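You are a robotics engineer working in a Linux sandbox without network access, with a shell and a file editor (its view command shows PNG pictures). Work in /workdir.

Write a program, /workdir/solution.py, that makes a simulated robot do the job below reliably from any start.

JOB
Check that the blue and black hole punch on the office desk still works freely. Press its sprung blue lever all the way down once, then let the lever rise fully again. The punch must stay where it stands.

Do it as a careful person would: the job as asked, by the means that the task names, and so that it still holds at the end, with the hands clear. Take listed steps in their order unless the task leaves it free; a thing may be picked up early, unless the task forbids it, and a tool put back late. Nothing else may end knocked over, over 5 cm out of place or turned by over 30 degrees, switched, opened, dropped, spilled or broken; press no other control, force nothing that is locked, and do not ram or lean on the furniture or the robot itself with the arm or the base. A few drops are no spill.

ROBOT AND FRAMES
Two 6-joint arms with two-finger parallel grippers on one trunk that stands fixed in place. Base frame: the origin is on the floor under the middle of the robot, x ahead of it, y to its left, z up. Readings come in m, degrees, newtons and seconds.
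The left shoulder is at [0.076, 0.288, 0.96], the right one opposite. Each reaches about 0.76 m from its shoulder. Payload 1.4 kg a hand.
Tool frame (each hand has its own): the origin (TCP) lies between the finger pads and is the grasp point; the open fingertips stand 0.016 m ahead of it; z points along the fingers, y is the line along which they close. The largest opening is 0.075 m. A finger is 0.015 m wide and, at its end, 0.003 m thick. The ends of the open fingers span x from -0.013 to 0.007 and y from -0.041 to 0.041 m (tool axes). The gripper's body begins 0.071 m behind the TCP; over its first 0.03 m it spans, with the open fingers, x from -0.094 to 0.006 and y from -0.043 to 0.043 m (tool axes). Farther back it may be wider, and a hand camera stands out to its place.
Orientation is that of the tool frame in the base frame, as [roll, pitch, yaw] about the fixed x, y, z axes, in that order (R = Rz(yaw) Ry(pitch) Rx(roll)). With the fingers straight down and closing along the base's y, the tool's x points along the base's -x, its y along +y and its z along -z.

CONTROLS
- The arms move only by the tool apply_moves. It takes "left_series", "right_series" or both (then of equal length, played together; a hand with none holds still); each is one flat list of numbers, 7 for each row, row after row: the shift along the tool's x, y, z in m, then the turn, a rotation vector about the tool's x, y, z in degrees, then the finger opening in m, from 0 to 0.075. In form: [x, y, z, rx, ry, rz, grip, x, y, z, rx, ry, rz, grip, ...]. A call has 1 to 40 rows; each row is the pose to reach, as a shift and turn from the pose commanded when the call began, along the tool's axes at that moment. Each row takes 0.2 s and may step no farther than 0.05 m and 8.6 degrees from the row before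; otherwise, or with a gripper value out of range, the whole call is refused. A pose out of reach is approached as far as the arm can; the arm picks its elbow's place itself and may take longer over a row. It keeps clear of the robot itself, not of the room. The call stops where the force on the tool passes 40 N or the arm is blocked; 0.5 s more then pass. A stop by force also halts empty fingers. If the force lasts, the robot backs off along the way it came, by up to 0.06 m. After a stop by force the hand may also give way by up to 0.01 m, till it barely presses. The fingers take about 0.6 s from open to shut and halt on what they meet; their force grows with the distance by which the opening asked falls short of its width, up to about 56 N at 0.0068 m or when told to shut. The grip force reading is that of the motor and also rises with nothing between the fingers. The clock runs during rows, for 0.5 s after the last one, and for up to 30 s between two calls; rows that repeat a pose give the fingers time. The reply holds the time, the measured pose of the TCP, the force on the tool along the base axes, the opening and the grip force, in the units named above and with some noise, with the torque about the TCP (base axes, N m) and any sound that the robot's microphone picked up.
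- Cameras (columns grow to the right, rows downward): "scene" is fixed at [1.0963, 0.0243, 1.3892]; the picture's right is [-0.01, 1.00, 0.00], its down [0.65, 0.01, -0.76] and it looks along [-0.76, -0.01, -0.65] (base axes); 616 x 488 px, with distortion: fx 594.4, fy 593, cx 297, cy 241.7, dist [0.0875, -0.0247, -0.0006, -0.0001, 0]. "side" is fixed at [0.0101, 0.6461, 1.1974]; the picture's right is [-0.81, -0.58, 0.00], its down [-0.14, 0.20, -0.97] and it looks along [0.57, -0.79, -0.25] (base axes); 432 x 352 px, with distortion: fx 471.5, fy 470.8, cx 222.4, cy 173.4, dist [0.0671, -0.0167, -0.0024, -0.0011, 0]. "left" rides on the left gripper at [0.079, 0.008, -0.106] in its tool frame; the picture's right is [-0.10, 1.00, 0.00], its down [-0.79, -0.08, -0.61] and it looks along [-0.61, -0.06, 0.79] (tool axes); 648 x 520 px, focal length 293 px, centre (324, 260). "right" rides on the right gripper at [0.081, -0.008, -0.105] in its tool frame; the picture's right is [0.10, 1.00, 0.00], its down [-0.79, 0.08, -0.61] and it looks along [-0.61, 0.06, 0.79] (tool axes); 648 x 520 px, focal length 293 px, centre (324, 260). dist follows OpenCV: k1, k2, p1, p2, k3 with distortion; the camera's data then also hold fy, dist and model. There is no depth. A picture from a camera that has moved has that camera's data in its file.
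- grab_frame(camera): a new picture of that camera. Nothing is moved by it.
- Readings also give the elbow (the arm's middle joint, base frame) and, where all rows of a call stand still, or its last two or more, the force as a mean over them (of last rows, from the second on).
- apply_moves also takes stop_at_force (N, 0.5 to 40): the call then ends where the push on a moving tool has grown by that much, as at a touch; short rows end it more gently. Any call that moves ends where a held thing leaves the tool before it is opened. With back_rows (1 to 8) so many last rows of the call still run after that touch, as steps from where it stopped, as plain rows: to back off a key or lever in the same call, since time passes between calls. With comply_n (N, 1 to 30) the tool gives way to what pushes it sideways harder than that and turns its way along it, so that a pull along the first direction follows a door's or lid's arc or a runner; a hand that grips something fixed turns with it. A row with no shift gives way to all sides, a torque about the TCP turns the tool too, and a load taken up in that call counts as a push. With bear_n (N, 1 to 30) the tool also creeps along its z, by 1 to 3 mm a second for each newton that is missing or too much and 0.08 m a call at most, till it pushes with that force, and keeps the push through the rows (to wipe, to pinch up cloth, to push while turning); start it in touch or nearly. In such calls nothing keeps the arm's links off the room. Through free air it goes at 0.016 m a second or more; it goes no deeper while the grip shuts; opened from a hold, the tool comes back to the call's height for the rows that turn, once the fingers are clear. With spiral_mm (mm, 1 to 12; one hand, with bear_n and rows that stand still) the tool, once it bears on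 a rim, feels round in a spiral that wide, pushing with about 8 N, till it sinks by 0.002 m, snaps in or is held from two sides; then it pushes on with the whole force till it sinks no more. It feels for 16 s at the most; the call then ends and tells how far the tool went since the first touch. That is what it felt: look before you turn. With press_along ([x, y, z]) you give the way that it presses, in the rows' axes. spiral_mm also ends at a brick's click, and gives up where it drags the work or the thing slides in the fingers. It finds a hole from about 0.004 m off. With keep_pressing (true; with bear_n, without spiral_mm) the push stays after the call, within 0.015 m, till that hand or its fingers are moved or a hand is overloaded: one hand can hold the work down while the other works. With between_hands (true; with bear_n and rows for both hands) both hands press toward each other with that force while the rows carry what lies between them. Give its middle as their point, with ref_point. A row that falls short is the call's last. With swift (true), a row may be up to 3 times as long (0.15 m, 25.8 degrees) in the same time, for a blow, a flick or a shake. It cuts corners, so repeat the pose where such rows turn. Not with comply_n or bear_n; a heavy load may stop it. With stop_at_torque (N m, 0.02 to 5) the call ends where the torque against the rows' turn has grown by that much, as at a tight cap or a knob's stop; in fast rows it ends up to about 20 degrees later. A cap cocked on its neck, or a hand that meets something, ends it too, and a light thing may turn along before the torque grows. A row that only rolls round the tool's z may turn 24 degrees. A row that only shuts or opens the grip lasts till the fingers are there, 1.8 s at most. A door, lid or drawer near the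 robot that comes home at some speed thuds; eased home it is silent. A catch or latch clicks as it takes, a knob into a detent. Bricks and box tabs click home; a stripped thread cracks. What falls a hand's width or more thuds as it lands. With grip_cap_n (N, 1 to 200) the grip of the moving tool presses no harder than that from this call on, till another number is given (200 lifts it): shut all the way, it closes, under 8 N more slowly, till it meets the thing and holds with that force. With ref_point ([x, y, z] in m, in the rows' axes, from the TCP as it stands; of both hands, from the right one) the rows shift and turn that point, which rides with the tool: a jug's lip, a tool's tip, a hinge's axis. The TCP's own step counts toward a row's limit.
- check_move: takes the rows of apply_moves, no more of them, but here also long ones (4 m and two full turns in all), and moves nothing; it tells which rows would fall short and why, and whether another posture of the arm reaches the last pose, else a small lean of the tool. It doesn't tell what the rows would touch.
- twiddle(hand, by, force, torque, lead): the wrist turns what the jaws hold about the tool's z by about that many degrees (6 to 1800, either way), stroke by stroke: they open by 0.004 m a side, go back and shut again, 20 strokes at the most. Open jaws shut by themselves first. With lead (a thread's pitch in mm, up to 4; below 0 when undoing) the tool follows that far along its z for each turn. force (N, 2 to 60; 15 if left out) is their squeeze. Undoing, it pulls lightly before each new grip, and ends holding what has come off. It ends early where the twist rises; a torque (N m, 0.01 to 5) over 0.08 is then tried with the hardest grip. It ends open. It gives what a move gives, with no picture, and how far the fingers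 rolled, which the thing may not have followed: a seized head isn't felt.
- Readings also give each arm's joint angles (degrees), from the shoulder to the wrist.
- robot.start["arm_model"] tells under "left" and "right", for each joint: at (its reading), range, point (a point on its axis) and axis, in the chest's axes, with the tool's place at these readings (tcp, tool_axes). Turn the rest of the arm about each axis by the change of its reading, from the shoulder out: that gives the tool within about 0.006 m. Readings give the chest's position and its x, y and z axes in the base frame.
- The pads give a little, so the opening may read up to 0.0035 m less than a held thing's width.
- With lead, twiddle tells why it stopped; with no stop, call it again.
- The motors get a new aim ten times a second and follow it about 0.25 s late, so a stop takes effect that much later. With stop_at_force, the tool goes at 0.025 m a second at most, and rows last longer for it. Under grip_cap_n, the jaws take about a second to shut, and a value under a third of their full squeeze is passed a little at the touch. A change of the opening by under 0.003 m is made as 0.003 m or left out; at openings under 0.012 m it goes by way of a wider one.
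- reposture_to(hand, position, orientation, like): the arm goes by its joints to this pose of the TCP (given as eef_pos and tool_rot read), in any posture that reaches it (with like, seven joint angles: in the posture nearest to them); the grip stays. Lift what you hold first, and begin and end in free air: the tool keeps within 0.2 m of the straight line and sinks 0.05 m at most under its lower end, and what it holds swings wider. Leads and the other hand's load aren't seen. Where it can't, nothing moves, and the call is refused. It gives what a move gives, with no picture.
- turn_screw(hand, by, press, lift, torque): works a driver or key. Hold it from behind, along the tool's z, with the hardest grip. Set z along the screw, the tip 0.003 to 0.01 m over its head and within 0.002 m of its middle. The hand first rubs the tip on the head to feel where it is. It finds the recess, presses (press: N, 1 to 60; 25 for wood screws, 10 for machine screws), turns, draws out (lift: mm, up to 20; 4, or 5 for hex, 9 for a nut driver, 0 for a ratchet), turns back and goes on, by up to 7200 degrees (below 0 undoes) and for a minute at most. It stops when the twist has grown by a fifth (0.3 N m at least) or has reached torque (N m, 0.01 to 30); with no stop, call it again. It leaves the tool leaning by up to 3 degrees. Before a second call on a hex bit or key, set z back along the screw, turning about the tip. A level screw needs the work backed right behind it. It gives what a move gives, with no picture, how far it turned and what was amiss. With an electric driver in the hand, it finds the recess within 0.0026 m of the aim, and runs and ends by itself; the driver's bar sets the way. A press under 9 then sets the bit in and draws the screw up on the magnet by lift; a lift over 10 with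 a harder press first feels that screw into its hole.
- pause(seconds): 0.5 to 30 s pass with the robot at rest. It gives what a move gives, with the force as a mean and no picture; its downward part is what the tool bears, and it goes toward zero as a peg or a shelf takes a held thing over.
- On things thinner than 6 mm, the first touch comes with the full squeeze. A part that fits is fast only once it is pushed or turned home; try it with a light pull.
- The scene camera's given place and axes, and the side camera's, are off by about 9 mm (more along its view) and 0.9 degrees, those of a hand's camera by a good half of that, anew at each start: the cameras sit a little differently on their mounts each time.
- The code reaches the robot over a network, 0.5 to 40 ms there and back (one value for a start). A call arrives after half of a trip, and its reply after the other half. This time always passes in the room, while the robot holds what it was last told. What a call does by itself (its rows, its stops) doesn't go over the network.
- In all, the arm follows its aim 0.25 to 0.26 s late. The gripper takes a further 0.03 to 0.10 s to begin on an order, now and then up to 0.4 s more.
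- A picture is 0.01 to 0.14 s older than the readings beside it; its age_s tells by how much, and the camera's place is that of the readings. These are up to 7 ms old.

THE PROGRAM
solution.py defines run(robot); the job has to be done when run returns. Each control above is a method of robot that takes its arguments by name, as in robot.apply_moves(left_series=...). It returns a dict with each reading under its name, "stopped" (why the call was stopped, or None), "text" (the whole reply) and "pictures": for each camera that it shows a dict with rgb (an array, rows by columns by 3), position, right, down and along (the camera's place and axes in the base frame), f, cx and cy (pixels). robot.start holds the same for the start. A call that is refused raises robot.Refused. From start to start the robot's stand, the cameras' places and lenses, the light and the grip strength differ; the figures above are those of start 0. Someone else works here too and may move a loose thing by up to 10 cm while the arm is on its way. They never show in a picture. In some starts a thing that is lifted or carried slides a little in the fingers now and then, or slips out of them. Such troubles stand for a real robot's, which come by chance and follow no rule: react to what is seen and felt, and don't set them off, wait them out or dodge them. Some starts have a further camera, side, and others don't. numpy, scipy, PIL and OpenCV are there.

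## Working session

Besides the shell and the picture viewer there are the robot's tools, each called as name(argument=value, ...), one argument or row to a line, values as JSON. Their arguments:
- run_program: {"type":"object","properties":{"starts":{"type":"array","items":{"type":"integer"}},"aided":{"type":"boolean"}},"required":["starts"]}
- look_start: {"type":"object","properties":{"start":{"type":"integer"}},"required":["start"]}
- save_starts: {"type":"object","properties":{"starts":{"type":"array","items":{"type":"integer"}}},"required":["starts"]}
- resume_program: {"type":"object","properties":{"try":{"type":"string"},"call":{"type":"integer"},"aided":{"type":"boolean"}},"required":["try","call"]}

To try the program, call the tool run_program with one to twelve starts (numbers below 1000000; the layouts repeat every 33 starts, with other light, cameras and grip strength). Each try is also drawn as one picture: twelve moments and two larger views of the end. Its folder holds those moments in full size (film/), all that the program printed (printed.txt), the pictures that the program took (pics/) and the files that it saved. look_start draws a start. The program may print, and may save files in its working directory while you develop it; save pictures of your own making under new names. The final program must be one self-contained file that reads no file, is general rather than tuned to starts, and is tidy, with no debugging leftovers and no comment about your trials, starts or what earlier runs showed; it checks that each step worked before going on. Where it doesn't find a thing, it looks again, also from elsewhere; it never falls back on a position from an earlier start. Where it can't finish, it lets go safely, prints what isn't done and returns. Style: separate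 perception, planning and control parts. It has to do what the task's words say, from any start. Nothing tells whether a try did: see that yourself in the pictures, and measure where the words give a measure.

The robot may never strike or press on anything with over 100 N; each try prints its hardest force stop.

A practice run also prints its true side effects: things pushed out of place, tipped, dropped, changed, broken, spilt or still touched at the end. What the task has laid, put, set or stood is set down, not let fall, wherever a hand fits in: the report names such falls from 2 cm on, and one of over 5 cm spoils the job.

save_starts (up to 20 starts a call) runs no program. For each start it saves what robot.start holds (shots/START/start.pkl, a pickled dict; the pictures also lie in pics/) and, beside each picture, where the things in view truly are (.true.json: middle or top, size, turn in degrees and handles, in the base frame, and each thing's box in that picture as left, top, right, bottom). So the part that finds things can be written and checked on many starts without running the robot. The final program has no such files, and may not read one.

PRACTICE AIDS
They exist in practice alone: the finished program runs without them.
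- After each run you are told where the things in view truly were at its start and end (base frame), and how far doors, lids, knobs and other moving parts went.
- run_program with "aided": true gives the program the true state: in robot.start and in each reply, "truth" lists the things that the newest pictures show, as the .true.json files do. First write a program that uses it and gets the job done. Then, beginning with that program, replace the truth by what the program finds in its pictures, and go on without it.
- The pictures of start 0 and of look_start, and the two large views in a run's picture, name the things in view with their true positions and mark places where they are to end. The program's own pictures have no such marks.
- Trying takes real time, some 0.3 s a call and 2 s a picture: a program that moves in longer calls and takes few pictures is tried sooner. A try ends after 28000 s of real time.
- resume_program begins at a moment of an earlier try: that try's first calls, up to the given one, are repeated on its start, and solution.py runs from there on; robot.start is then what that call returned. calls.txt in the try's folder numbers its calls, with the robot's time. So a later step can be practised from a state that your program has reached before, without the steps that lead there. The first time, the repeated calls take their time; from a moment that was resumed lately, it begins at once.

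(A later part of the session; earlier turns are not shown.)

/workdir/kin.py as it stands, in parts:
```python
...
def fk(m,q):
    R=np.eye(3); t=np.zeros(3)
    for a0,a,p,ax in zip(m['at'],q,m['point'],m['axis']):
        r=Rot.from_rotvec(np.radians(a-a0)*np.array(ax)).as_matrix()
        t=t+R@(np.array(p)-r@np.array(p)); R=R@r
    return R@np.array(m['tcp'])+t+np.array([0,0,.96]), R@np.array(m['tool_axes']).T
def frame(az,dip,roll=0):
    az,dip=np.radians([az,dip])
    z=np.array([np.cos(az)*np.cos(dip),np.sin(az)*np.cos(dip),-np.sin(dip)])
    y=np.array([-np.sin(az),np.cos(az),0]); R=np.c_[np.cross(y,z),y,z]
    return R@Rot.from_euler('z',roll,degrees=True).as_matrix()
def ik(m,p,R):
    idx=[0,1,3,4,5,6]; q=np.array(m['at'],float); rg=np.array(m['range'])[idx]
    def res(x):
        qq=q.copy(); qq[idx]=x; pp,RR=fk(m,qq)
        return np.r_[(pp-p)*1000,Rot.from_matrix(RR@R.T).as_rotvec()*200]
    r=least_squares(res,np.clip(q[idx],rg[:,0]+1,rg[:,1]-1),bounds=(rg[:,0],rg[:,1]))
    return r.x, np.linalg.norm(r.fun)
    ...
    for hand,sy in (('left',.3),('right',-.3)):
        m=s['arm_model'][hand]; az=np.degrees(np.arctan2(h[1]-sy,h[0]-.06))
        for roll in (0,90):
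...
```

run_program(
  starts=[2],
  aided=true,
)

```text
start 2: the program ran to its end; ended at 63 s after 91 calls; force stops 0; side effects: none; picture: runs/003_start2/film.png
truly, at the start (base frame, m): hole punch lever middle [0.71, 0.046, 0.808], turned to -0.0 degrees (shut 0.0, open 16.0); safe ok key middle [0.318, 0.547, 1.016], slid to -0.0 (shut 0.0, open 0.003); safe nine key middle [0.318, 0.547, 1.044], slid to -0.0 (shut 0.0, open 0.003); safe six key middle [0.318, 0.547, 1.072], slid to -0.0 (shut 0.0, open 0.003); safe three key middle [0.318, 0.547, 1.1], slid to -0.0 (shut 0.0, open 0.003); safe zero key middle [0.299, 0.567, 1.016], slid to -0.0 (shut 0.0, open 0.003); safe eight key middle [0.299, 0.567, 1.044], slid to -0.0 (shut 0.0, open 0.003); safe five key middle [0.299, 0.567, 1.072], slid to -0.0 (shut 0.0, open 0.003); safe two key middle [0.299, 0.567, 1.1], slid to -0.0 (shut 0.0, open 0.003); safe clear key middle [0.279, 0.587, 1.016], slid to -0.0 (shut 0.0, open 0.003); safe seven key middle [0.279, 0.587, 1.044], slid to -0.0 (shut 0.0, open 0.003); safe four key middle [0.279, 0.587, 1.072], slid to -0.0 (shut 0.0, open 0.003); safe one key middle [0.279, 0.587, 1.1], slid to -0.0 (shut 0.0, open 0.003)
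truly, at the end (base frame, m): hole punch lever middle [0.715, 0.048, 0.808], turned to -0.0 degrees (shut 0.0, open 16.0); hole punch middle [0.723, 0.055, 0.769], turned -46.0 degrees; office badge middle [0.931, -0.13, 0.75], turned -45.0 degrees
truly, parts that move: hole punch lever turns from 0 (shut) to 16 (open) degrees: -0 at the start, -0 to 11.3 on the way, -0 at the end; safe ok key slides from 0 (shut) to 3 (open) mm: -0 at the start, -0 to -0 on the way, -0 at the end; safe nine key slides from 0 (shut) to 3 (open) mm: -0 at the start, -0 to -0 on the way, -0 at the end; safe six key slides from 0 (shut) to 3 (open) mm: -0 at the start, -0 to -0 on the way, -0 at the end; safe three key slides from 0 (shut) to 3 (open) mm: -0 at the start, -0 to -0 on the way, -0 at the end; safe zero key slides from 0 (shut) to 3 (open) mm: -0 at the start, -0 to -0 on the way, -0 at the end; safe eight key slides from 0 (shut) to 3 (open) mm: -0 at the start, -0 to -0 on the way, -0 at the end; safe five key slides from 0 (shut) to 3 (open) mm: -0 at the start, -0 to -0 on the way, -0 at the end
 meas [ 0.0335 -0.0115 -0.0088] rot [ -4.5 -12.1   1.4] F [-11.4   3.9  13.1] None [('hole punch lever', 4.7, [0.711, 0.045, 0.805], None), ('hole punch', None, [0.72, 0.054, 0.769], -45.0)] [28.0, 72.5, 0.0, 58.3, -15.6, 95.8, -87.9]
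35 cmd [ 0.     0.    -0.105] meas [ 0.0347 -0.0119 -0.0101] rot [ -4.4 -12.5   1.5] F [-11.7   4.6  13.4] None [('hole punch lever', 5.9, [0.712, 0.045, 0.804], None), ('hole punch', None, [0.721, 0.054, 0.769], -46.0)] [28.0, 73.1, 0.0, 57.5, -15.7, 95.9, -88.0]
36 cmd [ 0.     0.    -0.109] meas [ 0.0358 -0.013  -0.0121] rot [ -4.3 -12.8   1.5] F [-11.6   4.3  13.5] None [('hole punch lever', 7.9, [0.713, 0.045, 0.802], None), ('hole punch', None, [0.722, 0.054, 0.769], -46.0)] [28.1, 73.9, 0.0, 56.8, -16.1, 96.2, -88.1]
37 cmd [ 0.     0.    -0.113] meas [ 0.0364 -0.0131 -0.0132] rot [ -4.4 -13.    1.5] F [-11.9   4.5  14. ] None [('hole punch lever', 9.0, [0.712, 0.044, 0.802], None), ('hole punch', None, [0.722, 0.054, 0.769], -46.0)] [28.2, 74.3, 0.0, 56.5, -16.3, 96.2, -88.2]
38 cmd [ 0.     0.    -0.117] meas [ 0.0366 -0.0142 -0.0145] rot [ -4.5 -13.2   1.5] F [-12.4   3.4  14.3] None [('hole punch lever', 10.2, [0.712, 0.044, 0.801], None), ('hole punch', None, [0.722, 0.054, 0.769], -46.0)] [28.2, 74.7, 0.0, 56.3, -16.7, 96.3, -88.2]
39 cmd [ 0.     0.    -0.121] meas [ 0.0375 -0.0148 -0.0158] rot [ -4.3 -13.5   1.6] F [-13.2   4.6  15.8] None [('hole punch lever', 11.3, [0.712, 0.044, 0.8], None), ('hole punch', None, [0.723, 0.054, 0.769], -46.0)] [28.3, 75.3, 0.0, 55.5, -16.7, 96.5, -88.4]
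time: 63.0
left_eef_pos: [0.6795, 0.036, 0.8746]
left_tool_rot: [129.0, -0.5, 66.8]
left_force: [-0.6, 0.5, -3.1]
left_mean force: [0.01, 0.15, -3.28]
left_ft_torque: [0.03, -0.08, 0.02]
left_grip_width: 0.0
left_finger_force: 44.2
left_joint angles: [27.8, 59.0, 0.0, 60.9, 9.3, 93.9, -87.6]
left_elbow: [0.2781, 0.1849, 1.0961]
right_eef_pos: [0.2606, -0.0779, 0.9836]
right_tool_rot: [179.3, 0.0, -179.8]
right_force: [-0.5, -0.3, -0.2]
right_mean force: [0.32, 0.12, -0.07]
right_ft_torque: [0.02, 0.04, -0.01]
right_grip_width: 0.0752
right_finger_force: 0.1
right_joint angles: [42.0, 12.4, 0.0, 90.0, 77.2, 89.5, 41.8]
right_elbow: [0.1169, -0.249, 1.2179]
left joints allow a turn about the tool's z of: [30.0, -210.0]
chest position: [0.0001, 0.0001, 0.96]
chest axes: [[1.0, 0.0, 0.0], [0.0, 1.0, 0.0], [0.0, 0.0, 1.0]]
[('hole punch lever', -0.0, [0.715, 0.048, 0.808], None), ('hole punch', None, [0.723, 0.055, 0.769], -46.0)]
```

```bash
cd /workdir; ls runs runs/003_start2 ; ls runs/003_start2/pics | grep png | tr '\n' ' ' | cut -c1-900; echo; grep -v '^right_\|^chest' runs/003_start2/printed.txt | sed "s/('hole punch lever', //; s/'hole punch', None, //; s/None//g; s/  */ /g" | cut -c1-215 | head -70
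```

```text
runs:
003_start2

runs/003_start2:
calls.txt
film
film.png
pics
printed.txt
solution.py
000_left.png 000_right.png 000_scene.png 000_side.png 002_left.png 005_left.png 006_scene.png 007_side.png 009_left.png 011_left.png 013_left.png 015_left.png 018_left.png 020_left.png 022_left.png 024_left.png 026_left.png 029_left.png 031_left.png 033_left.png 035_left.png 037_left.png 040_left.png 042_left.png 044_left.png 046_left.png 048_left.png 051_left.png 053_left.png 055_left.png 057_left.png 059_left.png 062_left.png 064_left.png 066_left.png 068_left.png 070_left.png 073_left.png 075_left.png 077_left.png 079_left.png 081_left.png 084_left.png 086_left.png 088_left.png 090_left.png 092_left.png 095_left.png 096_left.png 097_scene.png 098_side.png 101_left.png 

time: 4.6
left_eef_pos: [0.5709, 0.078, 0.9582]
left_tool_rot: [127.5, 0.0, 67.1]
left_force: [-0.8, -0.8, 2.3]
left_mean force: [-0.98, -0.39, 1.97]
left_ft_torque: [0.02, 0.05, 0.05]
left_grip_width: 0.0752
left_finger_force: 0.0
left_joint angles: [29.6, 25.8, 0.0, 99.6, 2.3, 95.2, -85.9]
left_elbow: [0.1769, 0.2339, 1.198]
left joints allow a turn about the tool's z of: [30.0, -210.0]
['stopped', 'text', 'time', 'left_eef_pos', 'left_tool_rot', 'left_force', 'left_mean force', 'left_ft_torque', 'left_grip_width', 'left_finger_force', 'left_joint angles', 'left_elbow', 'right_eef_pos', 'right_tool
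time: 6.8
left_eef_pos: [0.6785, 0.0309, 0.888]
left_tool_rot: [127.0, 0.2, 66.9]
left_force: [-8.4, 3.2, -0.9]
left_mean force: [-8.1, 3.78, 0.5]
left_ft_torque: [-0.03, -0.06, 0.05]
left_grip_width: 0.0
left_finger_force: 44.3
left_joint angles: [28.2, 57.4, 0.0, 62.3, 7.5, 94.0, -86.7]
left_elbow: [0.2739, 0.1851, 1.102]
left joints allow a turn about the tool's z of: [30.0, -210.0]
0 cmd [0. 0. 0.035] meas [-0.0004 -0.0019 0.0446] rot [-0.5 -0.7 0.4] F [0.8 0. 1.9] [-0.0, [0.71, 0.046, 0.808], ), ([0.718, 0.053, 0.769], -45.0)] [28.2, 58.9, 0.0, 62.1, 6.2, 94.0, -86.7]
1 cmd [0. 0. 0.031] meas [-0.0003 -0.0021 0.0418] rot [-0.5 -0.7 0.4] F [-0.5 -0.3 2.2] [-0.0, [0.71, 0.046, 0.808], ), ([0.718, 0.053, 0.769], -45.0)] [28.2, 59.1, 0.0, 62.3, 5.7, 94.0, -86.7]
2 cmd [0. 0. 0.027] meas [-0.0002 -0.0017 0.0363] rot [-0.5 -0.7 0.4] F [ 0.3 -1.1 1.5] [-0.0, [0.71, 0.046, 0.808], ), ([0.718, 0.053, 0.769], -45.0)] [28.2, 59.7, 0.0, 62.5, 5.1, 94.0, -86.7]
3 cmd [0. 0. 0.023] meas [ 0.0001 -0.0016 0.0326] rot [-0.5 -0.7 0.4] F [-1.1 -1.4 0.9] [-0.0, [0.71, 0.046, 0.808], ), ([0.718, 0.053, 0.769], -45.0)] [28.2, 60.1, 0.0, 62.6, 4.6, 93.9, -86.7]
4 cmd [0. 0. 0.019] meas [ 0.0004 -0.002 0.03 ] rot [-0.6 -0.8 0.4] F [0.4 0.2 1.6] [-0.0, [0.71, 0.046, 0.808], ), ([0.718, 0.053, 0.769], -45.0)] [28.2, 60.4, 0.0, 62.7, 4.1, 93.9, -86.7]
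5 cmd [0. 0. 0.015] meas [ 0.0006 -0.002 0.0247] rot [-0.5 -0.7 0.4] F [-0.8 -0.6 1.1] [-0.0, [0.71, 0.046, 0.808], ), ([0.718, 0.053, 0.769], -45.0)] [28.2, 61.0, 0.0, 62.7, 3.6, 93.9, -86.7]
6 cmd [0. 0. 0.011] meas [ 0.0005 -0.002 0.0211] rot [-0.5 -0.7 0.4] F [-1.2 0.3 2. ] [-0.0, [0.71, 0.046, 0.808], ), ([0.718, 0.053, 0.769], -45.0)] [28.2, 61.2, 0.0, 63.1, 2.8, 94.0, -86.7]
7 cmd [0. 0. 0.007] meas [ 0.0004 -0.0019 0.0161] rot [-0.5 -0.7 0.4] F [ 0.7 -1. 1.9] [-0.0, [0.71, 0.046, 0.808], ), ([0.718, 0.053, 0.769], -45.0)] [28.2, 61.8, 0.0, 63.2, 2.3, 94.0, -86.7]
8 cmd [0. 0. 0.003] meas [ 0.0008 -0.0024 0.0131] rot [-0.6 -0.8 0.3] F [ 0. -1.6 1.6] [-0.0, [0.71, 0.046, 0.808], ), ([0.718, 0.053, 0.769], -45.0)] [28.2, 62.2, 0.0, 63.2, 1.7, 94.0, -86.7]
9 cmd [ 0. 0. -0.001] meas [ 0.001 -0.002 0.01 ] rot [-0.6 -0.8 0.3] F [ 0.6 -0.5 1.7] [-0.0, [0.71, 0.046, 0.808], ), ([0.718, 0.053, 0.769], -45.0)] [28.2, 62.5, 0.0, 63.3, 1.3, 94.0, -86.7]
10 cmd [ 0. 0. -0.005] meas [ 0.0017 -0.0028 0.0079] rot [-0.7 -1.1 0.3] F [-1.2 -0.3 2.3] [-0.0, [0.71, 0.046, 0.808], ), ([0.718, 0.053, 0.769], -45.0)] [28.2, 62.9, 0.0, 63.3, 0.6, 94.0, -86.7]
11 cmd [ 0. 0. -0.009] meas [ 0.0029 -0.0033 0.0074] rot [-0.9 -1.4 0.3] F [-0.9 0.4 3.1] [-0.0, [0.71, 0.046, 0.808], ), ([0.718, 0.053, 0.769], -45.0)] [28.2, 63.2, 0.0, 63.3, -0.1, 94.0, -86.7]
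12 cmd [ 0. 0. -0.013] meas [ 0.0045 -0.0037 0.0067] rot [-1.2 -2.1 0.3] F [-1.3 0.7 1.8] [-0.0, [0.71, 0.046, 0.808], ), ([0.718, 0.053, 0.769], -45.0)] [28.2, 63.5, 0.0, 63.3, -1.1, 94.0, -86.8]
13 cmd [ 0. 0. -0.017] meas [ 0.0059 -0.0044 0.006 ] rot [-1.5 -2.7 0.4] F [-4. 1.7 3.4] [-0.0, [0.71, 0.046, 0.808], ), ([0.718, 0.053, 0.769], -45.0)] [28.2, 63.8, 0.0, 63.3, -2.1, 94.0, -86.9]
14 cmd [ 0. 0. -0.021] meas [ 0.0071 -0.0049 0.0057] rot [-1.7 -3.2 0.4] F [-2. 1.9 3.5] [-0.0, [0.71, 0.046, 0.808], ), ([0.718, 0.053, 0.769], -45.0)] [28.2, 64.1, 0.0, 63.3, -2.9, 94.1, -86.9]
15 cmd [ 0. 0. -0.025] meas [ 0.0087 -0.0054 0.0053] rot [-1.9 -3.9 0.4] F [-3.7 1.5 3.4] [-0.0, [0.71, 0.046, 0.808], ), ([0.718, 0.053, 0.769], -45.0)] [28.2, 64.5, 0.0, 63.4, -4.0, 94.2, -86.9]
16 cmd [ 0. 0. -0.029] meas [ 0.0103 -0.0056 0.0047] rot [-2.1 -4.4 0.5] F [-4.9 2.2 4.4] [-0.0, [0.71, 0.046, 0.808], ), ([0.718, 0.053, 0.769], -45.0)] [28.2, 64.8, 0.0, 63.4, -5.0, 94.3, -87.0]
17 cmd [ 0. 0. -0.033] meas [ 0.0118 -0.0061 0.0039] rot [-2. -5. 0.4] F [-6.2 3.8 5. ] [-0.0, [0.71, 0.046, 0.808], ), ([0.718, 0.053, 0.769], -45.0)] [28.1, 65.2, 0.0, 63.3, -5.8, 94.3, -87.3]
18 cmd [ 0. 0. -0.037] meas [ 0.0134 -0.0064 0.0034] rot [-2.3 -5.6 0.4] F [-6.1 1.8 3.7] [-0.0, [0.71, 0.046, 0.808], ), ([0.718, 0.053, 0.769], -45.0)] [28.1, 65.6, 0.0, 63.1, -6.6, 94.4, -87.4]
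19 cmd [ 0. 0. -0.041] meas [ 0.0147 -0.0069 0.003 ] rot [-2.5 -6.1 0.5] F [-6.5 2.7 4.9] [-0.0, [0.71, 0.046, 0.808], ), ([0.718, 0.053, 0.769], -45.0)] [28.1, 65.9, 0.0, 63.0, -7.4, 94.5, -87.4]
20 cmd [ 0. 0. -0.045] meas [ 0.0166 -0.0067 0.0027] rot [-2.7 -6.5 0.5] F [-3.4 1. 4.6] [-0.0, [0.711, 0.046, 0.808], ), ([0.718, 0.053, 0.769], -45.0)] [28.0, 66.4, 0.0, 62.5, -7.9, 94.5, -87.5]
21 cmd [ 0. 0. -0.049] meas [ 0.0181 -0.0076 0.0018] rot [-2.9 -6.9 0.5] F [-5.5 2.2 5.6] [0.3, [0.711, 0.046, 0.808], ), ([0.718, 0.053, 0.769], -45.0)] [28.0, 66.9, 0.0, 62.4, -8.7, 94.5, -87.5]
22 cmd [ 0. 0. -0.053] meas [ 0.0192 -0.0076 0.0009] rot [-3. -7.5 0.5] F [-5.9 1.6 5.7] [0.3, [0.711, 0.046, 0.808], ), ([0.718, 0.053, 0.769], -45.0)] [28.0, 67.2, 0.0, 62.3, -9.6, 94.6, -87.6]
23 cmd [ 0. 0. -0.057] meas [ 0.0208 -0.0084 0.0005] rot [-3.2 -8.1 0.5] F [-4.6 2.6 5.6] [0.2, [0.711, 0.046, 0.808], ), ([0.718, 0.053, 0.769], -45.0)] [28.0, 67.6, 0.0, 62.1, -10.3, 94.6, -87.6]
24 cmd [ 0. 0. -0.061] meas [ 0.0225 -0.0089 -0.0001] rot [-3.3 -8.6 0.6] F [-4.2 2.2 6.4] [0.3, [0.711, 0.046, 0.808], ), ([0.718, 0.053, 0.769], -45.0)] [28.0, 68.2, 0.0, 61.6, -10.9, 94.8, -87.7]
25 cmd [ 0. 0. -0.065] meas [ 0.0245 -0.0093 -0.001 ] rot [-3.6 -9.1 0.6] F [-3.7 3. 7. ] [0.6, [0.711, 0.046, 0.808], ), ([0.718, 0.054, 0.769], -45.0)] [28.0, 68.8, 0.0, 61.1, -11.6, 94.8, -87.8]
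26 cmd [ 0. 0. -0.069] meas [ 0.0257 -0.0093 -0.0019] rot [-3.7 -9.6 0.7] F [-5.3 3. 6.6] [0.8, [0.711, 0.046, 0.807], ), ([0.718, 0.054, 0.769], -45.0)] [28.0, 69.2, 0.0, 61.1, -12.4, 94.8, -87.8]
27 cmd [ 0. 0. -0.073] meas [ 0.0266 -0.0099 -0.0028] rot [ -4.1 -10.1 0.7] F [-5.4 3.4 6.3] [1.1, [0.711, 0.046, 0.807], ), ([0.718, 0.054, 0.769], -45.0)] [28.0, 69.6, 0.0, 60.8, -13.3, 94.9, -87.8]
28 cmd [ 0. 0. -0.077] meas [ 0.0293 -0.0106 -0.0034] rot [ -4.2 -10.8 0.8] F [-5.8 3.3 7.5] [1.1, [0.711, 0.046, 0.807], ), ([0.719, 0.054, 0.769], -45.0)] [27.9, 70.4, 0.0, 60.1, -14.0, 94.9, -87.8]
29 cmd [ 0. 0. -0.081] meas [ 0.0303 -0.0107 -0.0041] rot [ -4.5 -11.2 0.8] F [-5.1 2.7 7.5] [1.3, [0.711, 0.046, 0.807], ), ([0.719, 0.054, 0.769], -45.0)] [27.9, 70.8, 0.0, 59.9, -14.7, 95.0, -87.8]
30 cmd [ 0. 0. -0.085] meas [ 0.0315 -0.0115 -0.0049] rot [ -4.7 -11.6 0.9] F [-3.7 2.6 9.3] [1.4, [0.711, 0.046, 0.807], ), ([0.719, 0.054, 0.769], -45.0)] [27.9, 71.3, 0.0, 59.4, -15.1, 95.1, -87.8]
31 cmd [ 0. 0. -0.089] meas [ 0.0319 -0.0119 -0.0056] rot [ -4.8 -11.8 0.9] F [-8.2 3.1 9.4] [2.1, [0.711, 0.046, 0.807], ), ([0.719, 0.054, 0.769], -45.0)] [28.0, 71.6, 0.0, 59.2, -15.4, 95.1, -87.8]
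32 cmd [ 0. 0. -0.093] meas [ 0.0321 -0.0112 -0.0067] rot [ -4.6 -11.8 1.1] F [-10.4 4. 10. ] [2.7, [0.71, 0.046, 0.806], ), ([0.719, 0.054, 0.769], -45.0)] [28.0, 71.8, 0.0, 59.0, -15.5, 95.3, -87.8]
33 cmd [ 0. 0. -0.097] meas [ 0.0332 -0.0113 -0.0082] rot [ -4.6 -12. 1.3] F [-10.8 5. 11.8] [4.1, [0.711, 0.045, 0.805], ), ([0.719, 0.054, 0.769], -45.0)] [28.0, 72.3, 0.0, 58.5, -15.5, 95.6, -87.9]
34 cmd [ 0. 0. -0.101] meas [ 0.0335 -0.0115 -0.0088] rot [ -4.5 -12.1 1.4] F [-11.4 3.9 13.1] [4.7, [0.711, 0.045, 0.805], ), ([0.72, 0.054, 0.769], -45.0)] [28.0, 72.5, 0.0, 58.3, -15.6, 95.8, -87.9]
35 cmd [ 0. 0. -0.105] meas [ 0.0347 -0.0119 -0.0101] rot [ -4.4 -12.5 1.5] F [-11.7 4.6 13.4] [5.9, [0.712, 0.045, 0.804], ), ([0.721, 0.054, 0.769], -46.0)] [28.0, 73.1, 0.0, 57.5, -15.7, 95.9, -88.0]
36 cmd [ 0. 0. -0.109] meas [ 0.0358 -0.013 -0.0121] rot [ -4.3 -12.8 1.5] F [-11.6 4.3 13.5] [7.9, [0.713, 0.045, 0.802], ), ([0.722, 0.054, 0.769], -46.0)] [28.1, 73.9, 0.0, 56.8, -16.1, 96.2, -88.1]
37 cmd [ 0. 0. -0.113] meas [ 0.0364 -0.0131 -0.0132] rot [ -4.4 -13. 1.5] F [-11.9 4.5 14. ] [9.0, [0.712, 0.044, 0.802], ), ([0.722, 0.054, 0.769], -46.0)] [28.2, 74.3, 0.0, 56.5, -16.3, 96.2, -88.2]
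38 cmd [ 0. 0. -0.117] meas [ 0.0366 -0.0142 -0.0145] rot [ -4.5 -13.2 1.5] F [-12.4 3.4 14.3] [10.2, [0.712, 0.044, 0.801], ), ([0.722, 0.054, 0.769], -46.0)] [28.2, 74.7, 0.0, 56.3, -16.7, 96.3, -88.2]
39 cmd [ 0. 0. -0.121] meas [ 0.0375 -0.0148 -0.0158] rot [ -4.3 -13.5 1.6] F [-13.2 4.6 15.8] [11.3, [0.712, 0.044, 0.8], ), ([0.723, 0.054, 0.769], -46.0)] [28.3, 75.3, 0.0, 55.5, -16.7, 96.5, -88.4]
time: 63.0
left_eef_pos: [0.6795, 0.036, 0.8746]
left_tool_rot: [129.0, -0.5, 66.8]
left_force: [-0.6, 0.5, -3.1]
left_mean force: [0.01, 0.15, -3.28]
left_ft_torque: [0.03, -0.08, 0.02]
left_grip_width: 0.0
```

View /workdir/runs/003_start2/film.png

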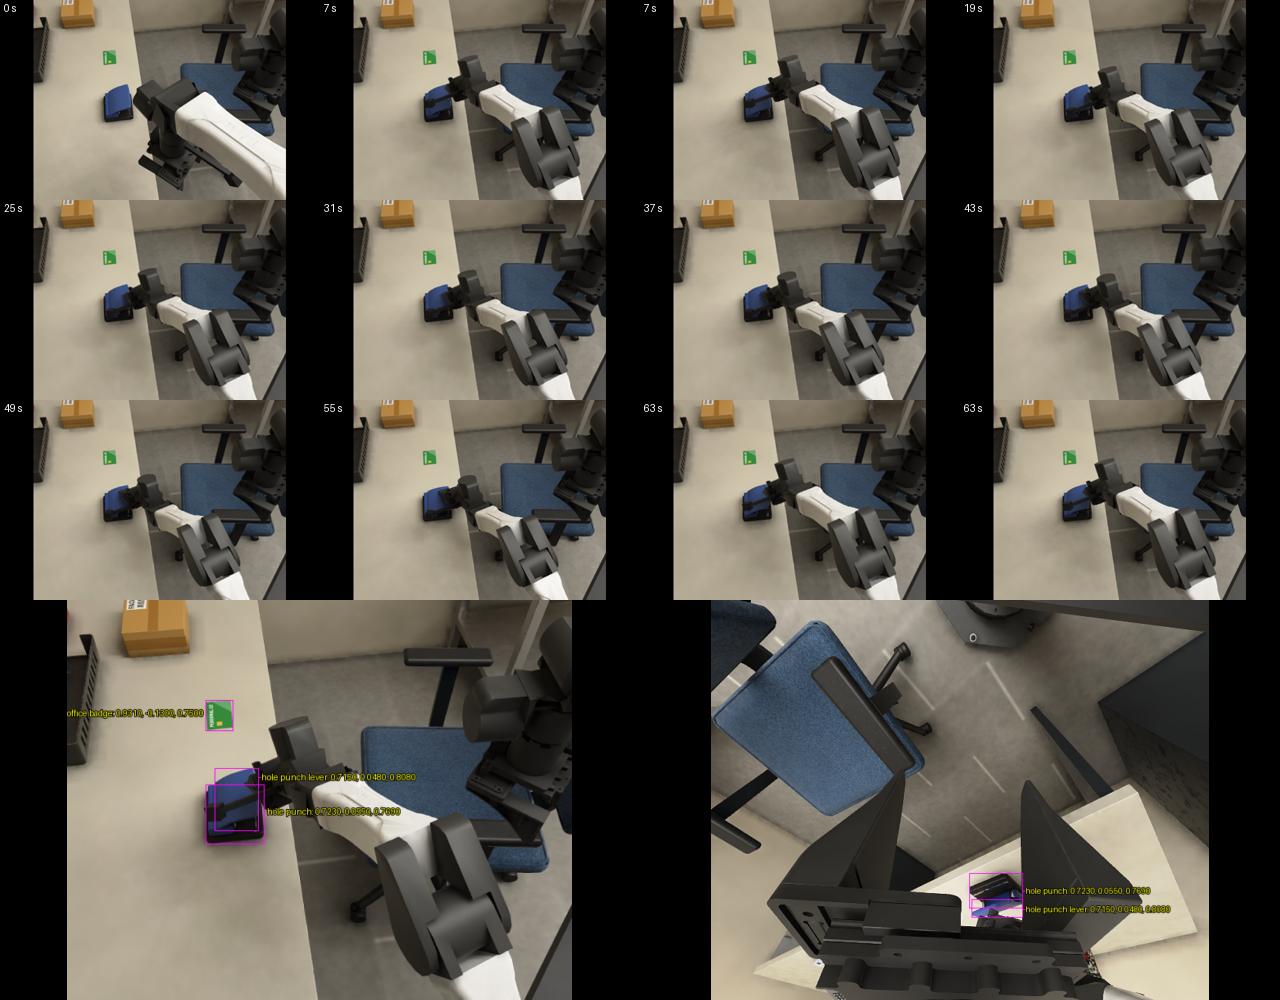

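```bash
cd /workdir; python3 -c "
import cv2,numpy as np
d='runs/003_start2/pics/'
n=['002_left','005_left','029_left','096_left','007_side','098_side']
t=[cv2.resize(cv2.imread(d+x+'.png'),(648,520)) for x in n]
cv2.imwrite('pics/a.png',np.vstack([np.hstack(t[:3]),np.hstack(t[3:])]))"
cat > stiff.py <<'E'
import re,numpy as np,pickle
from kin import *
s=pickle.load(open('shots/2/start.pkl','rb')); m=s['arm_model']['left']
h=np.array([0.692, 0.027, 0.822]); az=np.degrees(np.arctan2(h[1]-.3,h[0]-.06)); R=frame(az,38,90); tcp=h-.016*R[:,2]
idx=[0,1,3,4,5,6]
def jac(q):
    p0,R0=fk(m,q); J=[]
    for i in idx:
        qq=np.array(q,float); qq[i]+=.01; p,Rr=fk(m,qq); J.append(np.r_[p-p0,Rot.from_matrix(Rr@R0.T).as_rotvec()]/np.radians(.01))
    return np.array(J).T
for l in open('runs/003_start2/printed.txt'):
    if ' cmd ' not in l: continue
    g=re.findall(r'\[([^\[\]]*)\]',l); f=lambda t:np.array([float(x) for x in t.replace(',',' ').split()])
    c,me,ro,F,q=f(g[0]),f(g[1]),f(g[2]),f(g[3]),f(g[-1])
    qc,e=ik(m,tcp+c,R); J=jac(q); p,Rm=fk(m,q)
    k=int(l.split()[0])
    if k%3==0: print(k,'dq',np.round(qc-q[idx],1),'tau',np.round(-J[:3].T@F,2),'fkerr',np.round((p-tcp-me)*1000,1))
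print(np.round(J,3))
E
python3 stiff.py
```

```text
0 dq [-0.2  1.  -0.3  0.2 -0.4 -0.5] tau [ 0.22  1.3   0.97  0.46 -0.09  0.09] fkerr [0.3 0.2 0.1]
3 dq [-0.2  0.9 -0.1  0.  -0.3 -0.5] tau [-1.17  0.56  0.31  0.12  0.24  0.02] fkerr [-0.1 -0.5 -0.2]
6 dq [-0.2  1.  -0.1  0.1 -0.4 -0.5] tau [-0.14  1.18  0.57  0.2  -0.07  0.04] fkerr [ 0.1 -0.1  1. ]
9 dq [-0.2  1.   0.1 -0.1 -0.4 -0.5] tau [-0.15  1.2   0.9   0.43  0.    0.08] fkerr [-0.  -0.3  0.6]
12 dq [-0.2  1.4  0.2  0.8 -0.4 -0.4] tau [ 0.08  1.01  0.41  0.14 -0.13  0.03] fkerr [-0.  -0.5  0.4]
15 dq [-0.2  1.8  0.1  2.2 -0.6 -0.3] tau [-0.07  1.77  0.5   0.13 -0.22  0.03] fkerr [-0.2 -0.3 -0.5]
18 dq [-0.1  2.3  0.3  3.4 -0.8  0.2] tau [-0.53  1.7   0.13 -0.06 -0.2  -0.01] fkerr [0.1 0.  0.2]
21 dq [-0.   2.6  0.7  4.2 -0.9  0.3] tau [-0.11  3.02  1.05  0.42 -0.35  0.08] fkerr [-0.   0.5 -0.7]
24 dq [-0.   3.   1.   5.2 -1.2  0.5] tau [ 0.25  3.73  1.69  0.77 -0.41  0.15] fkerr [0.1 0.3 0. ]
27 dq [-0.   3.4  1.1  6.5 -1.3  0.6] tau [ 0.7   3.47  1.33  0.62 -0.57  0.12] fkerr [ 0.2 -0.6  1. ]
30 dq [ 0.1  3.5  1.7  7.3 -1.5  0.6] tau [ 0.66  5.79  3.09  1.51 -0.56  0.29] fkerr [0.2 0.5 0.1]
33 dq [-0.   4.4  1.6  6.7 -2.   0.7] tau [ 0.25  6.5   2.58  1.29 -0.84  0.25] fkerr [-0.2 -0.2  0.1]
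36 dq [-0.1  4.8  2.1  6.5 -2.6  0.9] tau [-0.43  7.62  3.29  1.66 -0.77  0.32] fkerr [0.2 0.4 0.3]
39 dq [-0.3  5.5  2.   6.4 -2.9  1.2] tau [-0.71  8.96  4.    2.03 -0.84  0.39] fkerr [-0.1 -0.4 -0.4]
[[-0.283 -0.127 -0.186 -0.085  0.026 -0.016]
 [-0.658  0.068  0.1    0.046  0.168  0.007]
 [ 0.    -0.693 -0.438 -0.213  0.026 -0.04 ]
 [-0.     0.474  0.474  0.474  0.359 -0.852]
 [-0.     0.881  0.881  0.881 -0.193  0.33 ]
 [-1.    -0.     0.    -0.     0.913  0.406]]
```

View /workdir/pics/a.png

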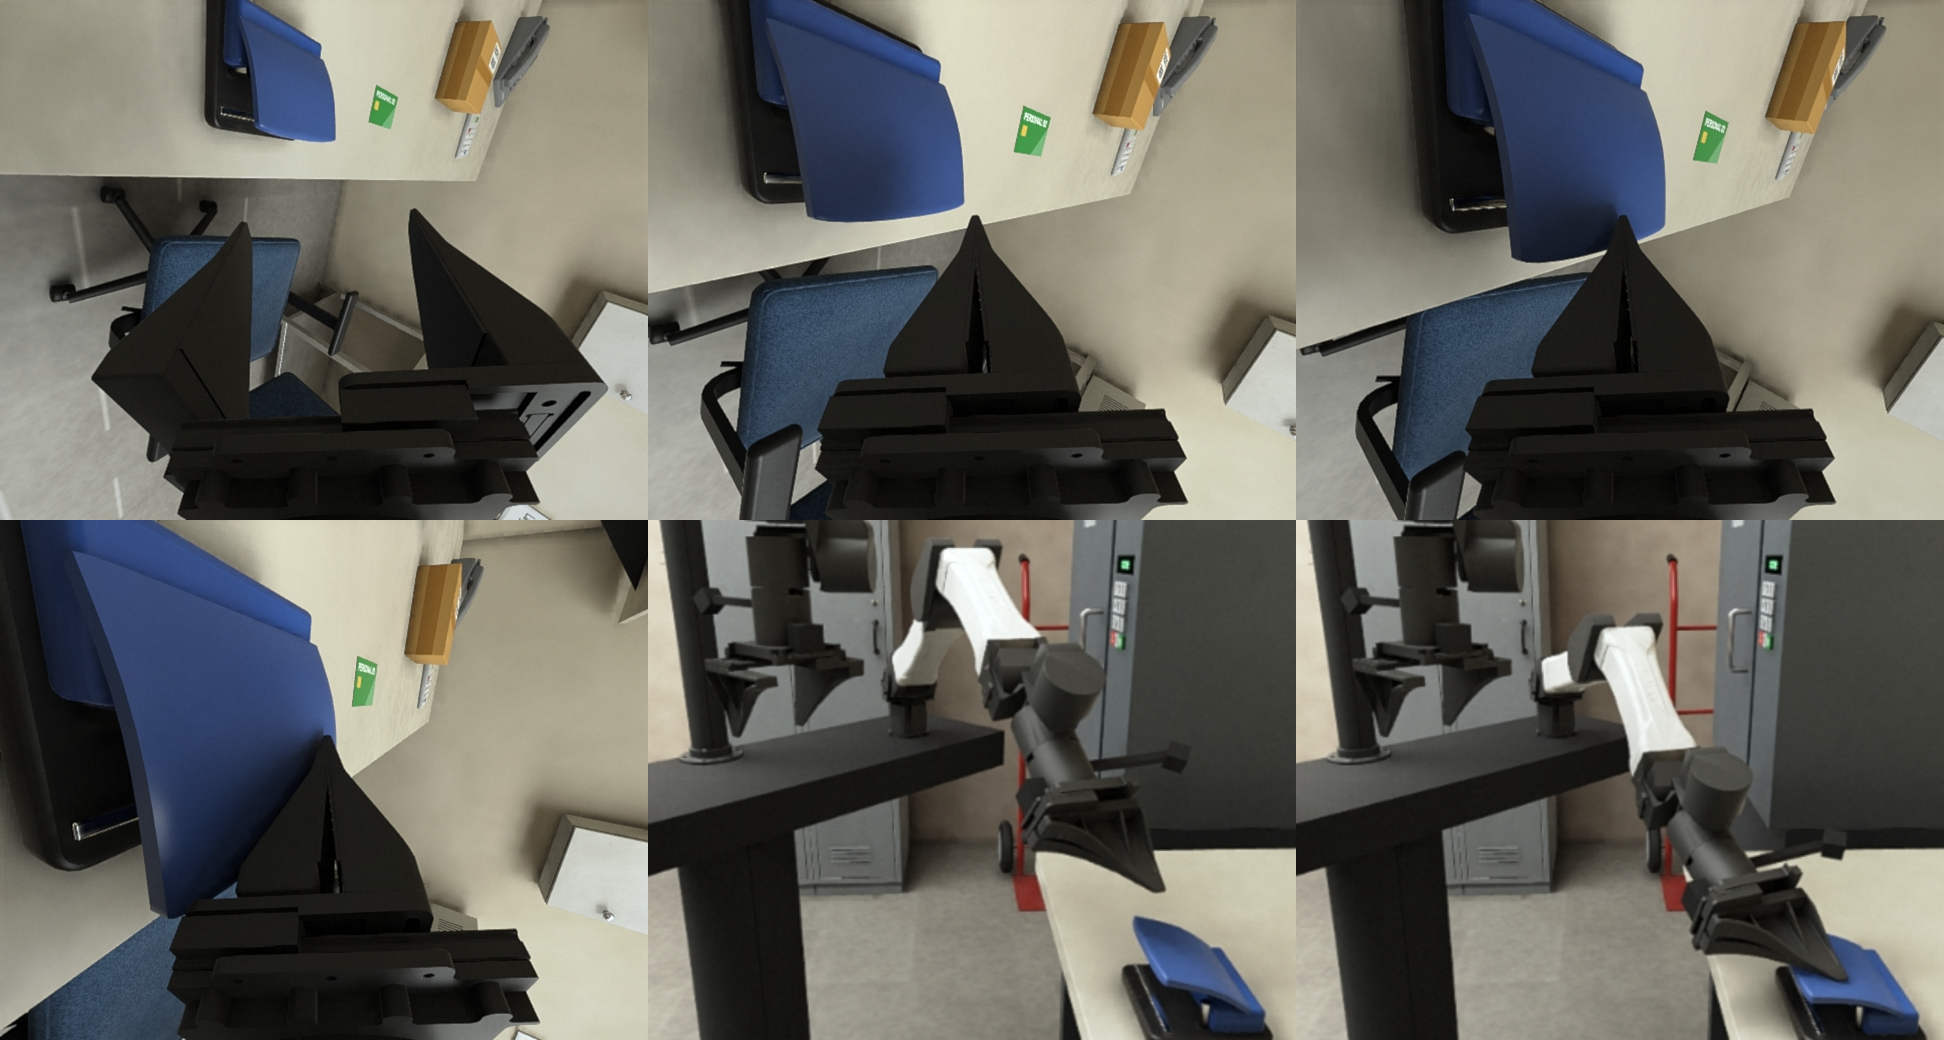

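```bash
cd /workdir; cat > solution.py <<'E'
import numpy as np, pickle
from scipy.spatial.transform import Rotation as Rot
from scipy.optimize import least_squares
np.set_printoptions(precision=1, suppress=True, linewidth=200)
IDX=[0,1,3,4,5,6]; K=np.array([80,80,80,10,10,10.])
def frame(az,dip,roll=0):
    az,dip=np.radians([az,dip])
    z=np.array([np.cos(az)*np.cos(dip),np.sin(az)*np.cos(dip),-np.sin(dip)])
    y=np.array([-np.sin(az),np.cos(az),0]); R=np.c_[np.cross(y,z),y,z]
    return R@Rot.from_euler('z',roll,degrees=True).as_matrix()
class Kin:
    def __init__(s,m):
        s.at=np.radians(m['at'])[IDX]; s.pt=np.array(m['point'])[IDX]+[0,0,.96]; s.ax=np.array(m['axis'])[IDX]; s.rg=np.radians(m['range'])[IDX]
        s.R0=Rot.from_matrix(np.array(m['tool_axes']).T).as_matrix(); s.tip=np.array(m['tcp'])+[0,0,.96]+.016*s.R0[:,2]
    def fk(s,q):
        R=np.eye(3); t=np.zeros(3); A=[];P=[]
        for d,p,ax in zip(q-s.at,s.pt,s.ax):
            A.append(R@ax);P.append(R@p+t)
            r=Rot.from_rotvec(d*ax).as_matrix(); t=t+R@(p-r@p); R=R@r
        tip=R@s.tip+t; A=np.array(A)
        return tip,R@s.R0,np.vstack([np.cross(A,tip-np.array(P)).T,A.T])
    def ik(s,p,R,q0):
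        def res(x):
            pp,RR,_=s.fk(x); return np.r_[(pp-p)*1000,Rot.from_matrix(RR@R.T).as_rotvec()*200]
        r=least_squares(res,np.clip(q0,s.rg[:,0]+.01,s.rg[:,1]-.01),bounds=s.rg.T); return r.x,np.linalg.norm(r.fun)
class Arm:
    def __init__(s,robot,hand):
        s.log=[]; s.kin=Kin(robot.start['arm_model'][hand])
        s.robot,s.hand=robot,hand; s.take(robot.start); s.cp,s.cR=s.p.copy(),s.R.copy(); s.grip=.075
    def take(s,r):
        s.r=r; s.R=Rot.from_euler('xyz',r[s.hand+'_tool_rot'],degrees=True).as_matrix(); s.p=np.array(r[s.hand+'_eef_pos'])+.016*s.R[:,2]; s.F=np.array(r.get(s.hand+'_mean force',r[s.hand+'_force']))
        s.q=np.radians(r[s.hand+'_joint angles'])[IDX]
    def go(s,p,R=None,grip=None,step=.03,hold=0,**kw):
        R=s.cR if R is None else R
        if grip is not None: s.grip=grip
        d=s.cR.T@(p-.016*R[:,2]-s.cp+.016*s.cR[:,2]); rv=Rot.from_matrix(s.cR.T@R).as_rotvec(degrees=True)
        n=int(max(1,np.ceil(np.linalg.norm(d)/step),np.ceil(np.linalg.norm(rv)/7)))
        rows=[np.r_[d*k/n,rv*k/n,s.grip] for k in list(range(1,n+1))+[n]*hold]
        s.take(s.robot.apply_moves(**{s.hand+'_series':np.concatenate(rows).tolist()},**kw))
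        s.cp,s.cR=np.array(p),R
        s.log.append((s.cp,s.cR,{k:v for k,v in s.r.items() if k!='pictures'}))
        return s.r
def lever(r):
    d={t['name']:t for t in r.get('truth',[])}
    return d.get('hole punch lever',{}).get('now'),d.get('hole punch',{}).get('centre'),d.get('hole punch',{}).get('yaw')
def run(robot):
    t=[t for t in robot.start['truth'] if t['name']=='hole punch lever'][0]
    h=np.array(t['handles'][0]); pv=np.array(t['pivot']); a=Arm(robot,'left'); kin=a.kin
    out=(h-pv)*[1,1,0]; u0=np.linalg.norm(out); out/=u0; w0=h[2]-pv[2]
    az=np.degrees(np.arctan2(h[1]-.3,h[0]-.06))
    for dip in range(50,20,-1):
        R=frame(az,dip,90); q,e=kin.ik(h,R,a.q)
        if e<1 and q[2]>np.radians(50): break
    print('dip',dip)
    a.go(h+[0,0,.12]-.10*np.array([R[0,2],R[1,2],0]),R,hold=2,grip=0); robot.grab_frame(camera='left')
    a.go(h+[0,0,.05],R,hold=3); a.go(h+[0,0,.03],R,step=.005,hold=2); robot.grab_frame(camera='left')
    off=kin.ik(a.cp,a.cR,a.q)[0]-kin.ik(a.p,a.R,a.q)[0]
    def push(p,f,**kw):
        q=kin.ik(p,R,a.q)[0]; J=kin.fk(q)[2]
        pc,Rc,_=kin.fk(q+off+J[2]*-f/K); return a.go(pc,Rc,**kw)
    push(h+[0,0,.003],0,step=.005,hold=2)
    z0=h[2]
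    for f in [1,2,3,4,6,8,10,12,14,16,18,20,22,24,26,28,30]:
        drop=np.clip(z0-a.p[2],0,.02); u=np.sqrt(u0**2+w0**2-(w0-drop)**2)
        p=pv+out*u; p[2]=a.p[2]
        r=push(p,f,step=.006,hold=2)
        g=robot.grab_frame(camera='left') if f%4==0 or f>10 else {}
        e=Rot.from_matrix(a.R@R.T).as_rotvec(degrees=True); d=(a.p-h)*1000
        print(f,np.array([d@out,d@np.cross([0,0,1],out),d[2]]),'rot',e,'F',a.F,r['stopped'],*lever(g),r.get('sound',''))
        if r['stopped']: print(r['text']); break
    for c in ('scene','side'): robot.grab_frame(camera=c)
    while f>0:
        f=max(0,f-4)
        drop=np.clip(z0-a.p[2],0,.02); u=np.sqrt(u0**2+w0**2-(w0-drop)**2)
        p=pv+out*u; p[2]=a.p[2]
        r=push(p,f,step=.006,hold=1); d=(a.p-h)*1000
        print(f,np.array([d@out,d@np.cross([0,0,1],out),d[2]]),'F',a.F,*lever(robot.grab_frame(camera='left')))
    push(h+[0,0,.05],0,step=.005,hold=2)
    print(lever(robot.grab_frame(camera='left')))
    pickle.dump((robot.start['arm_model'],a.log),open('log.pkl','wb'))
E
```

```text
(no output)
```

run_program(
  starts=[0],
  aided=true,
)

```text
start 0: the program crashed; ended at 58 s after 38 calls; force stops 0; side effects: none; picture: runs/004_start0/film.png
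truly, at the start (base frame, m): hole punch lever middle [0.746, 0.081, 0.808], turned to -0.0 degrees (shut 0.0, open 16.0)
truly, at the end (base frame, m): hole punch lever middle [0.747, 0.081, 0.808], turned to -0.0 degrees (shut 0.0, open 16.0)
truly, parts that move: hole punch lever turns from 0 (shut) to 16 (open) degrees: -0 at the start, -0 to 16 on the way, -0 at the end
 rot [-1.7 -5.7  0.6] F [-6.2  2.2 23.4] stopped in row 7 (left hand): the arm was blocked (hand on something outside); the commanded pose is now the measured one 2.7 [0.754, 0.088, 0.769] -45.0 
time: 33.9
left_eef_pos: [0.7217, 0.0571, 0.8303]
left_tool_rot: [122.1, -0.3, 71.0]
left_force: [-10.2, 2.7, 6.7]
left_mean force: [-6.25, 2.21, 23.36]
left_ft_torque: [-0.06, -0.23, 0.04]
left_grip_width: 0.0
left_finger_force: 42.7
left_joint angles: [25.0, 70.5, 0.0, 54.3, -2.6, 95.3, -87.1]
left_elbow: [0.3039, 0.1869, 1.048]
right_eef_pos: [0.2667, -0.0782, 1.0281]
right_tool_rot: [179.1, 1.5, 180.0]
right_force: [0.9, -0.9, -0.9]
right_mean force: [-0.18, -0.22, 0.02]
right_ft_torque: [-0.02, 0.02, -0.01]
right_grip_width: 0.075
right_finger_force: 0.1
right_joint angles: [41.7, 13.3, 0.0, 78.4, 86.6, 90.3, 41.6]
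right_elbow: [0.12, -0.246, 1.217]
left joints allow a turn about the tool's z of: [30.0, -210.0]
chest position: [-0.0, 0.0002, 0.9602]
chest axes: [[1.0, 0.0001, 0.0], [-0.0001, 1.0, 0.0], [0.0, 0.0, 1.0]]
stops so far: 1
stopped in row 7 (left hand): the arm was blocked (hand on something outside); the commanded pose is now the measured one
16 [ 9.1 -3.3 29.3] F [ 5.9 -3.1 -1.8] -0.0 [0.754, 0.089, 0.769] -45.0
12 [ 12.6  -7.  107. ] F [ 5.9 -2.  -1.2] -0.0 [0.754, 0.089, 0.769] -45.0
8 [ 32.6 -38.4 230.5] F [ 5.2 -1.8 -0.9] -0.0 [0.754, 0.089, 0.769] -45.0
4 [  71.5 -113.2  373.9] F [ 2.7 -2.2  0.7] -0.0 None None
0 [ 120.9 -216.2  503.3] F [ 2.  -1.   2.3] -0.0 None None
Traceback (most recent call last):
  File "solution.py", line 78, in run
    push(h+[0,0,.05],0,step=.005,hold=2)
    ~~~~^^^^^^^^^^^^^^^^^^^^^^^^^^^^^^^^
  File "solution.py", line 60, in push
    pc,Rc,_=kin.fk(q+off+J[2]*-f/K); return a.go(pc,Rc,**kw)
                                            ~~~~^^^^^^^^^^^^
  File "solution.py", line 39, in go
    s.take(s.robot.apply_moves(**{s.hand+'_series':np.concatenate(rows).tolist()},**kw))
           ~~~~~~~~~~~~~~~~~~~^^^^^^^^^^^^^^^^^^^^^^^^^^^^^^^^^^^^^^^^^^^^^^^^^^^^^^^^^
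Refused: series must be a list of 7 to 280 entries
```

```bash
cd /workdir; head -16 runs/004_start0/printed.txt | cut -c1-200; sed -n 18,28p runs/004_start0/calls.txt | cut -c1-300; ls runs/004_start0/pics | grep png | tr '\n' ' '
```

```text
dip 38
1 [1.5 0.8 3.3] rot [-0.2 -0.2 -0.2] F [-5.7  2.1  3.3] None None None None 
2 [1.5 0.9 2.5] rot [-0.2 -0.2 -0.3] F [-6.7  2.6  4.1] None None None None 
3 [2.  1.6 0.3] rot [-0.2 -0.  -0.5] F [-2.3  0.1  4.7] None None None None 
4 [ 2.6  1.8 -1.6] rot [-0.2 -0.  -0.5] F [-4.8  2.5  5.6] None 2.5 [0.753, 0.088, 0.769] -45.0 
6 [ 3.8  0.9 -7. ] rot [-0.4  0.  -0.7] F [ 1.9 -1.   6.4] None None None None 
8 [  6.7   1.  -13.4] rot [-0.5  0.3 -1. ] F [-2.2  0.8  8.9] None 9.6 [0.753, 0.088, 0.769] -45.0 
10 [  9.1  -0.1 -20.5] rot [-0.6  0.7 -1.1] F [-3.8  1.6 11.1] None None None None 
12 [ 10.5  -0.  -25.8] rot [-0.3  0.9 -0.9] F [-2.1  0.7 13.9] None 16.0 [0.753, 0.088, 0.769] -45.0 
14 [  9.8   0.5 -26.9] rot [-0.4  0.3 -0.5] F [-4.3  1.  16.8] None 16.0 [0.753, 0.088, 0.769] -45.0 
16 [ 10.9  -1.  -30.4] rot [-0.3  0.4 -0.3] F [-2.3  1.2 18.8] None 16.0 [0.753, 0.088, 0.769] -45.0 
18 [ 10.7  -1.5 -31.9] rot [-0.3  0.4 -0.1] F [-2.   0.1 21.1] None 16.0 [0.753, 0.088, 0.769] -45.0 
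20 [ 1.4 11.9 -0.2] rot [-1.7 -5.7  0.6] F [-6.2  2.2 23.4] stopped in row 7 (left hand): the arm was blocked (hand on something outside); the commanded pose is now the measured one 2.7 [0.754, 0.088,
time: 33.9
left_eef_pos: [0.7217, 0.0571, 0.8303]
left_tool_rot: [122.1, -0.3, 71.0]
18 27.6 s apply_moves
19 27.6 s grab_frame
20 29.5 s apply_moves
21 29.5 s grab_frame
22 31.4 s apply_moves
23 31.5 s grab_frame
24 33.9 s apply_moves
25 33.9 s grab_frame
26 33.9 s grab_frame
27 33.9 s grab_frame
28 37.3 s apply_moves
000_left.png 000_right.png 000_scene.png 000_side.png 002_left.png 006_left.png 013_left.png 017_left.png 021_left.png 023_left.png 025_left.png 028_left.png 030_left.png 031_scene.png 032_side.png 034_left.png 037_left.png 039_left.png 042_left.png 045_left.png 
```

```bash
cd /workdir; python3 - <<'E'
s=open('solution.py').read()
s=s.replace("        s.cp,s.cR=np.array(p),R\n","        s.cp,s.cR=np.array(p),R; want=(s.cp,s.cR)\n        if s.r['stopped']: s.cp,s.cR=s.p.copy(),s.R.copy()\n").replace("s.log.append((s.cp,s.cR,","s.log.append((*want,")
i=s.index("    for f in [1,2,3,4,6")
s=s[:i]+'''    rec=[]
    for f in [2,4,6,8,10,12,14,16,18,19,20,21,22,23,24,26,28,30]:
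        drop=np.clip(z0-a.p[2]-.0004*f,0,.02); u=np.sqrt(u0**2+w0**2-(w0-drop)**2)
        p=pv+out*u; p[2]=a.p[2]
        r=push(p,f,step=.008,hold=2)
        g=robot.grab_frame(camera='left') if 6<f<19 else {}
        rec.append((f,a.log[-1],lever(g),h,out,R))
        if r['stopped']: break
    a.go(h+[0,0,.05],R,step=.01,hold=2)
    robot.grab_frame(camera='left')
    pickle.dump((robot.start['arm_model'],rec),open('log.pkl','wb'))
'''
s=s.replace("    print('dip',dip)\n","")
open('solution.py','w').write(s)
E
cat > ana.py <<'E'
import pickle,sys,glob,numpy as np
from exp1 import *
for d in sys.argv[1:]:
    m,rec=pickle.load(open(glob.glob(d+'/**/log.pkl',recursive=True)[0],'rb')); kin=Kin(m['left']); print(d)
    A=[];B=[];line=''
    for f,(cp,cR,r),lv,h,out,R in rec:
        Rm=Rot.from_euler('xyz',r['left_tool_rot'],degrees=True).as_matrix(); p=np.array(r['left_eef_pos'])+.016*Rm[:,2]
        q=np.radians(r['left_joint angles'])[IDX]
        if r['stopped']:
            print(line); print('  STOP',f,r['stopped'][:70],'Fmean',r.get('left_mean force'),'prev lag',round(lag,3),'rot',round(ro,1),'dq',np.degrees(dq),'dip',round(np.degrees(np.arcsin(-R[2,2])))); line=''; break
        qc=kin.ik(cp,cR,q)[0]; dq=qc-q; lag=np.linalg.norm(cp-p); ro=np.degrees(Rot.from_matrix(cR@Rm.T).magnitude())
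        J=kin.fk(q)[2]; F=np.array(r['left_mean force']); T=np.array(r['left_ft_torque'])+np.cross(-.016*Rm[:,2],F)
        A.append(dq);B.append(-J.T@np.r_[F,T])
        line+=f" {f}:{(p-h)[2]*1000:.1f}/{F[2]:.0f}"+(f"/{lv[0]}" if lv[0] is not None else '')
    print(line,'K',np.array([np.polyfit(np.array(A)[:,j],np.array(B)[:,j],1)[0] for j in range(6)]))
E
cp solution.py exp1.py
```

```text
(no output)
```

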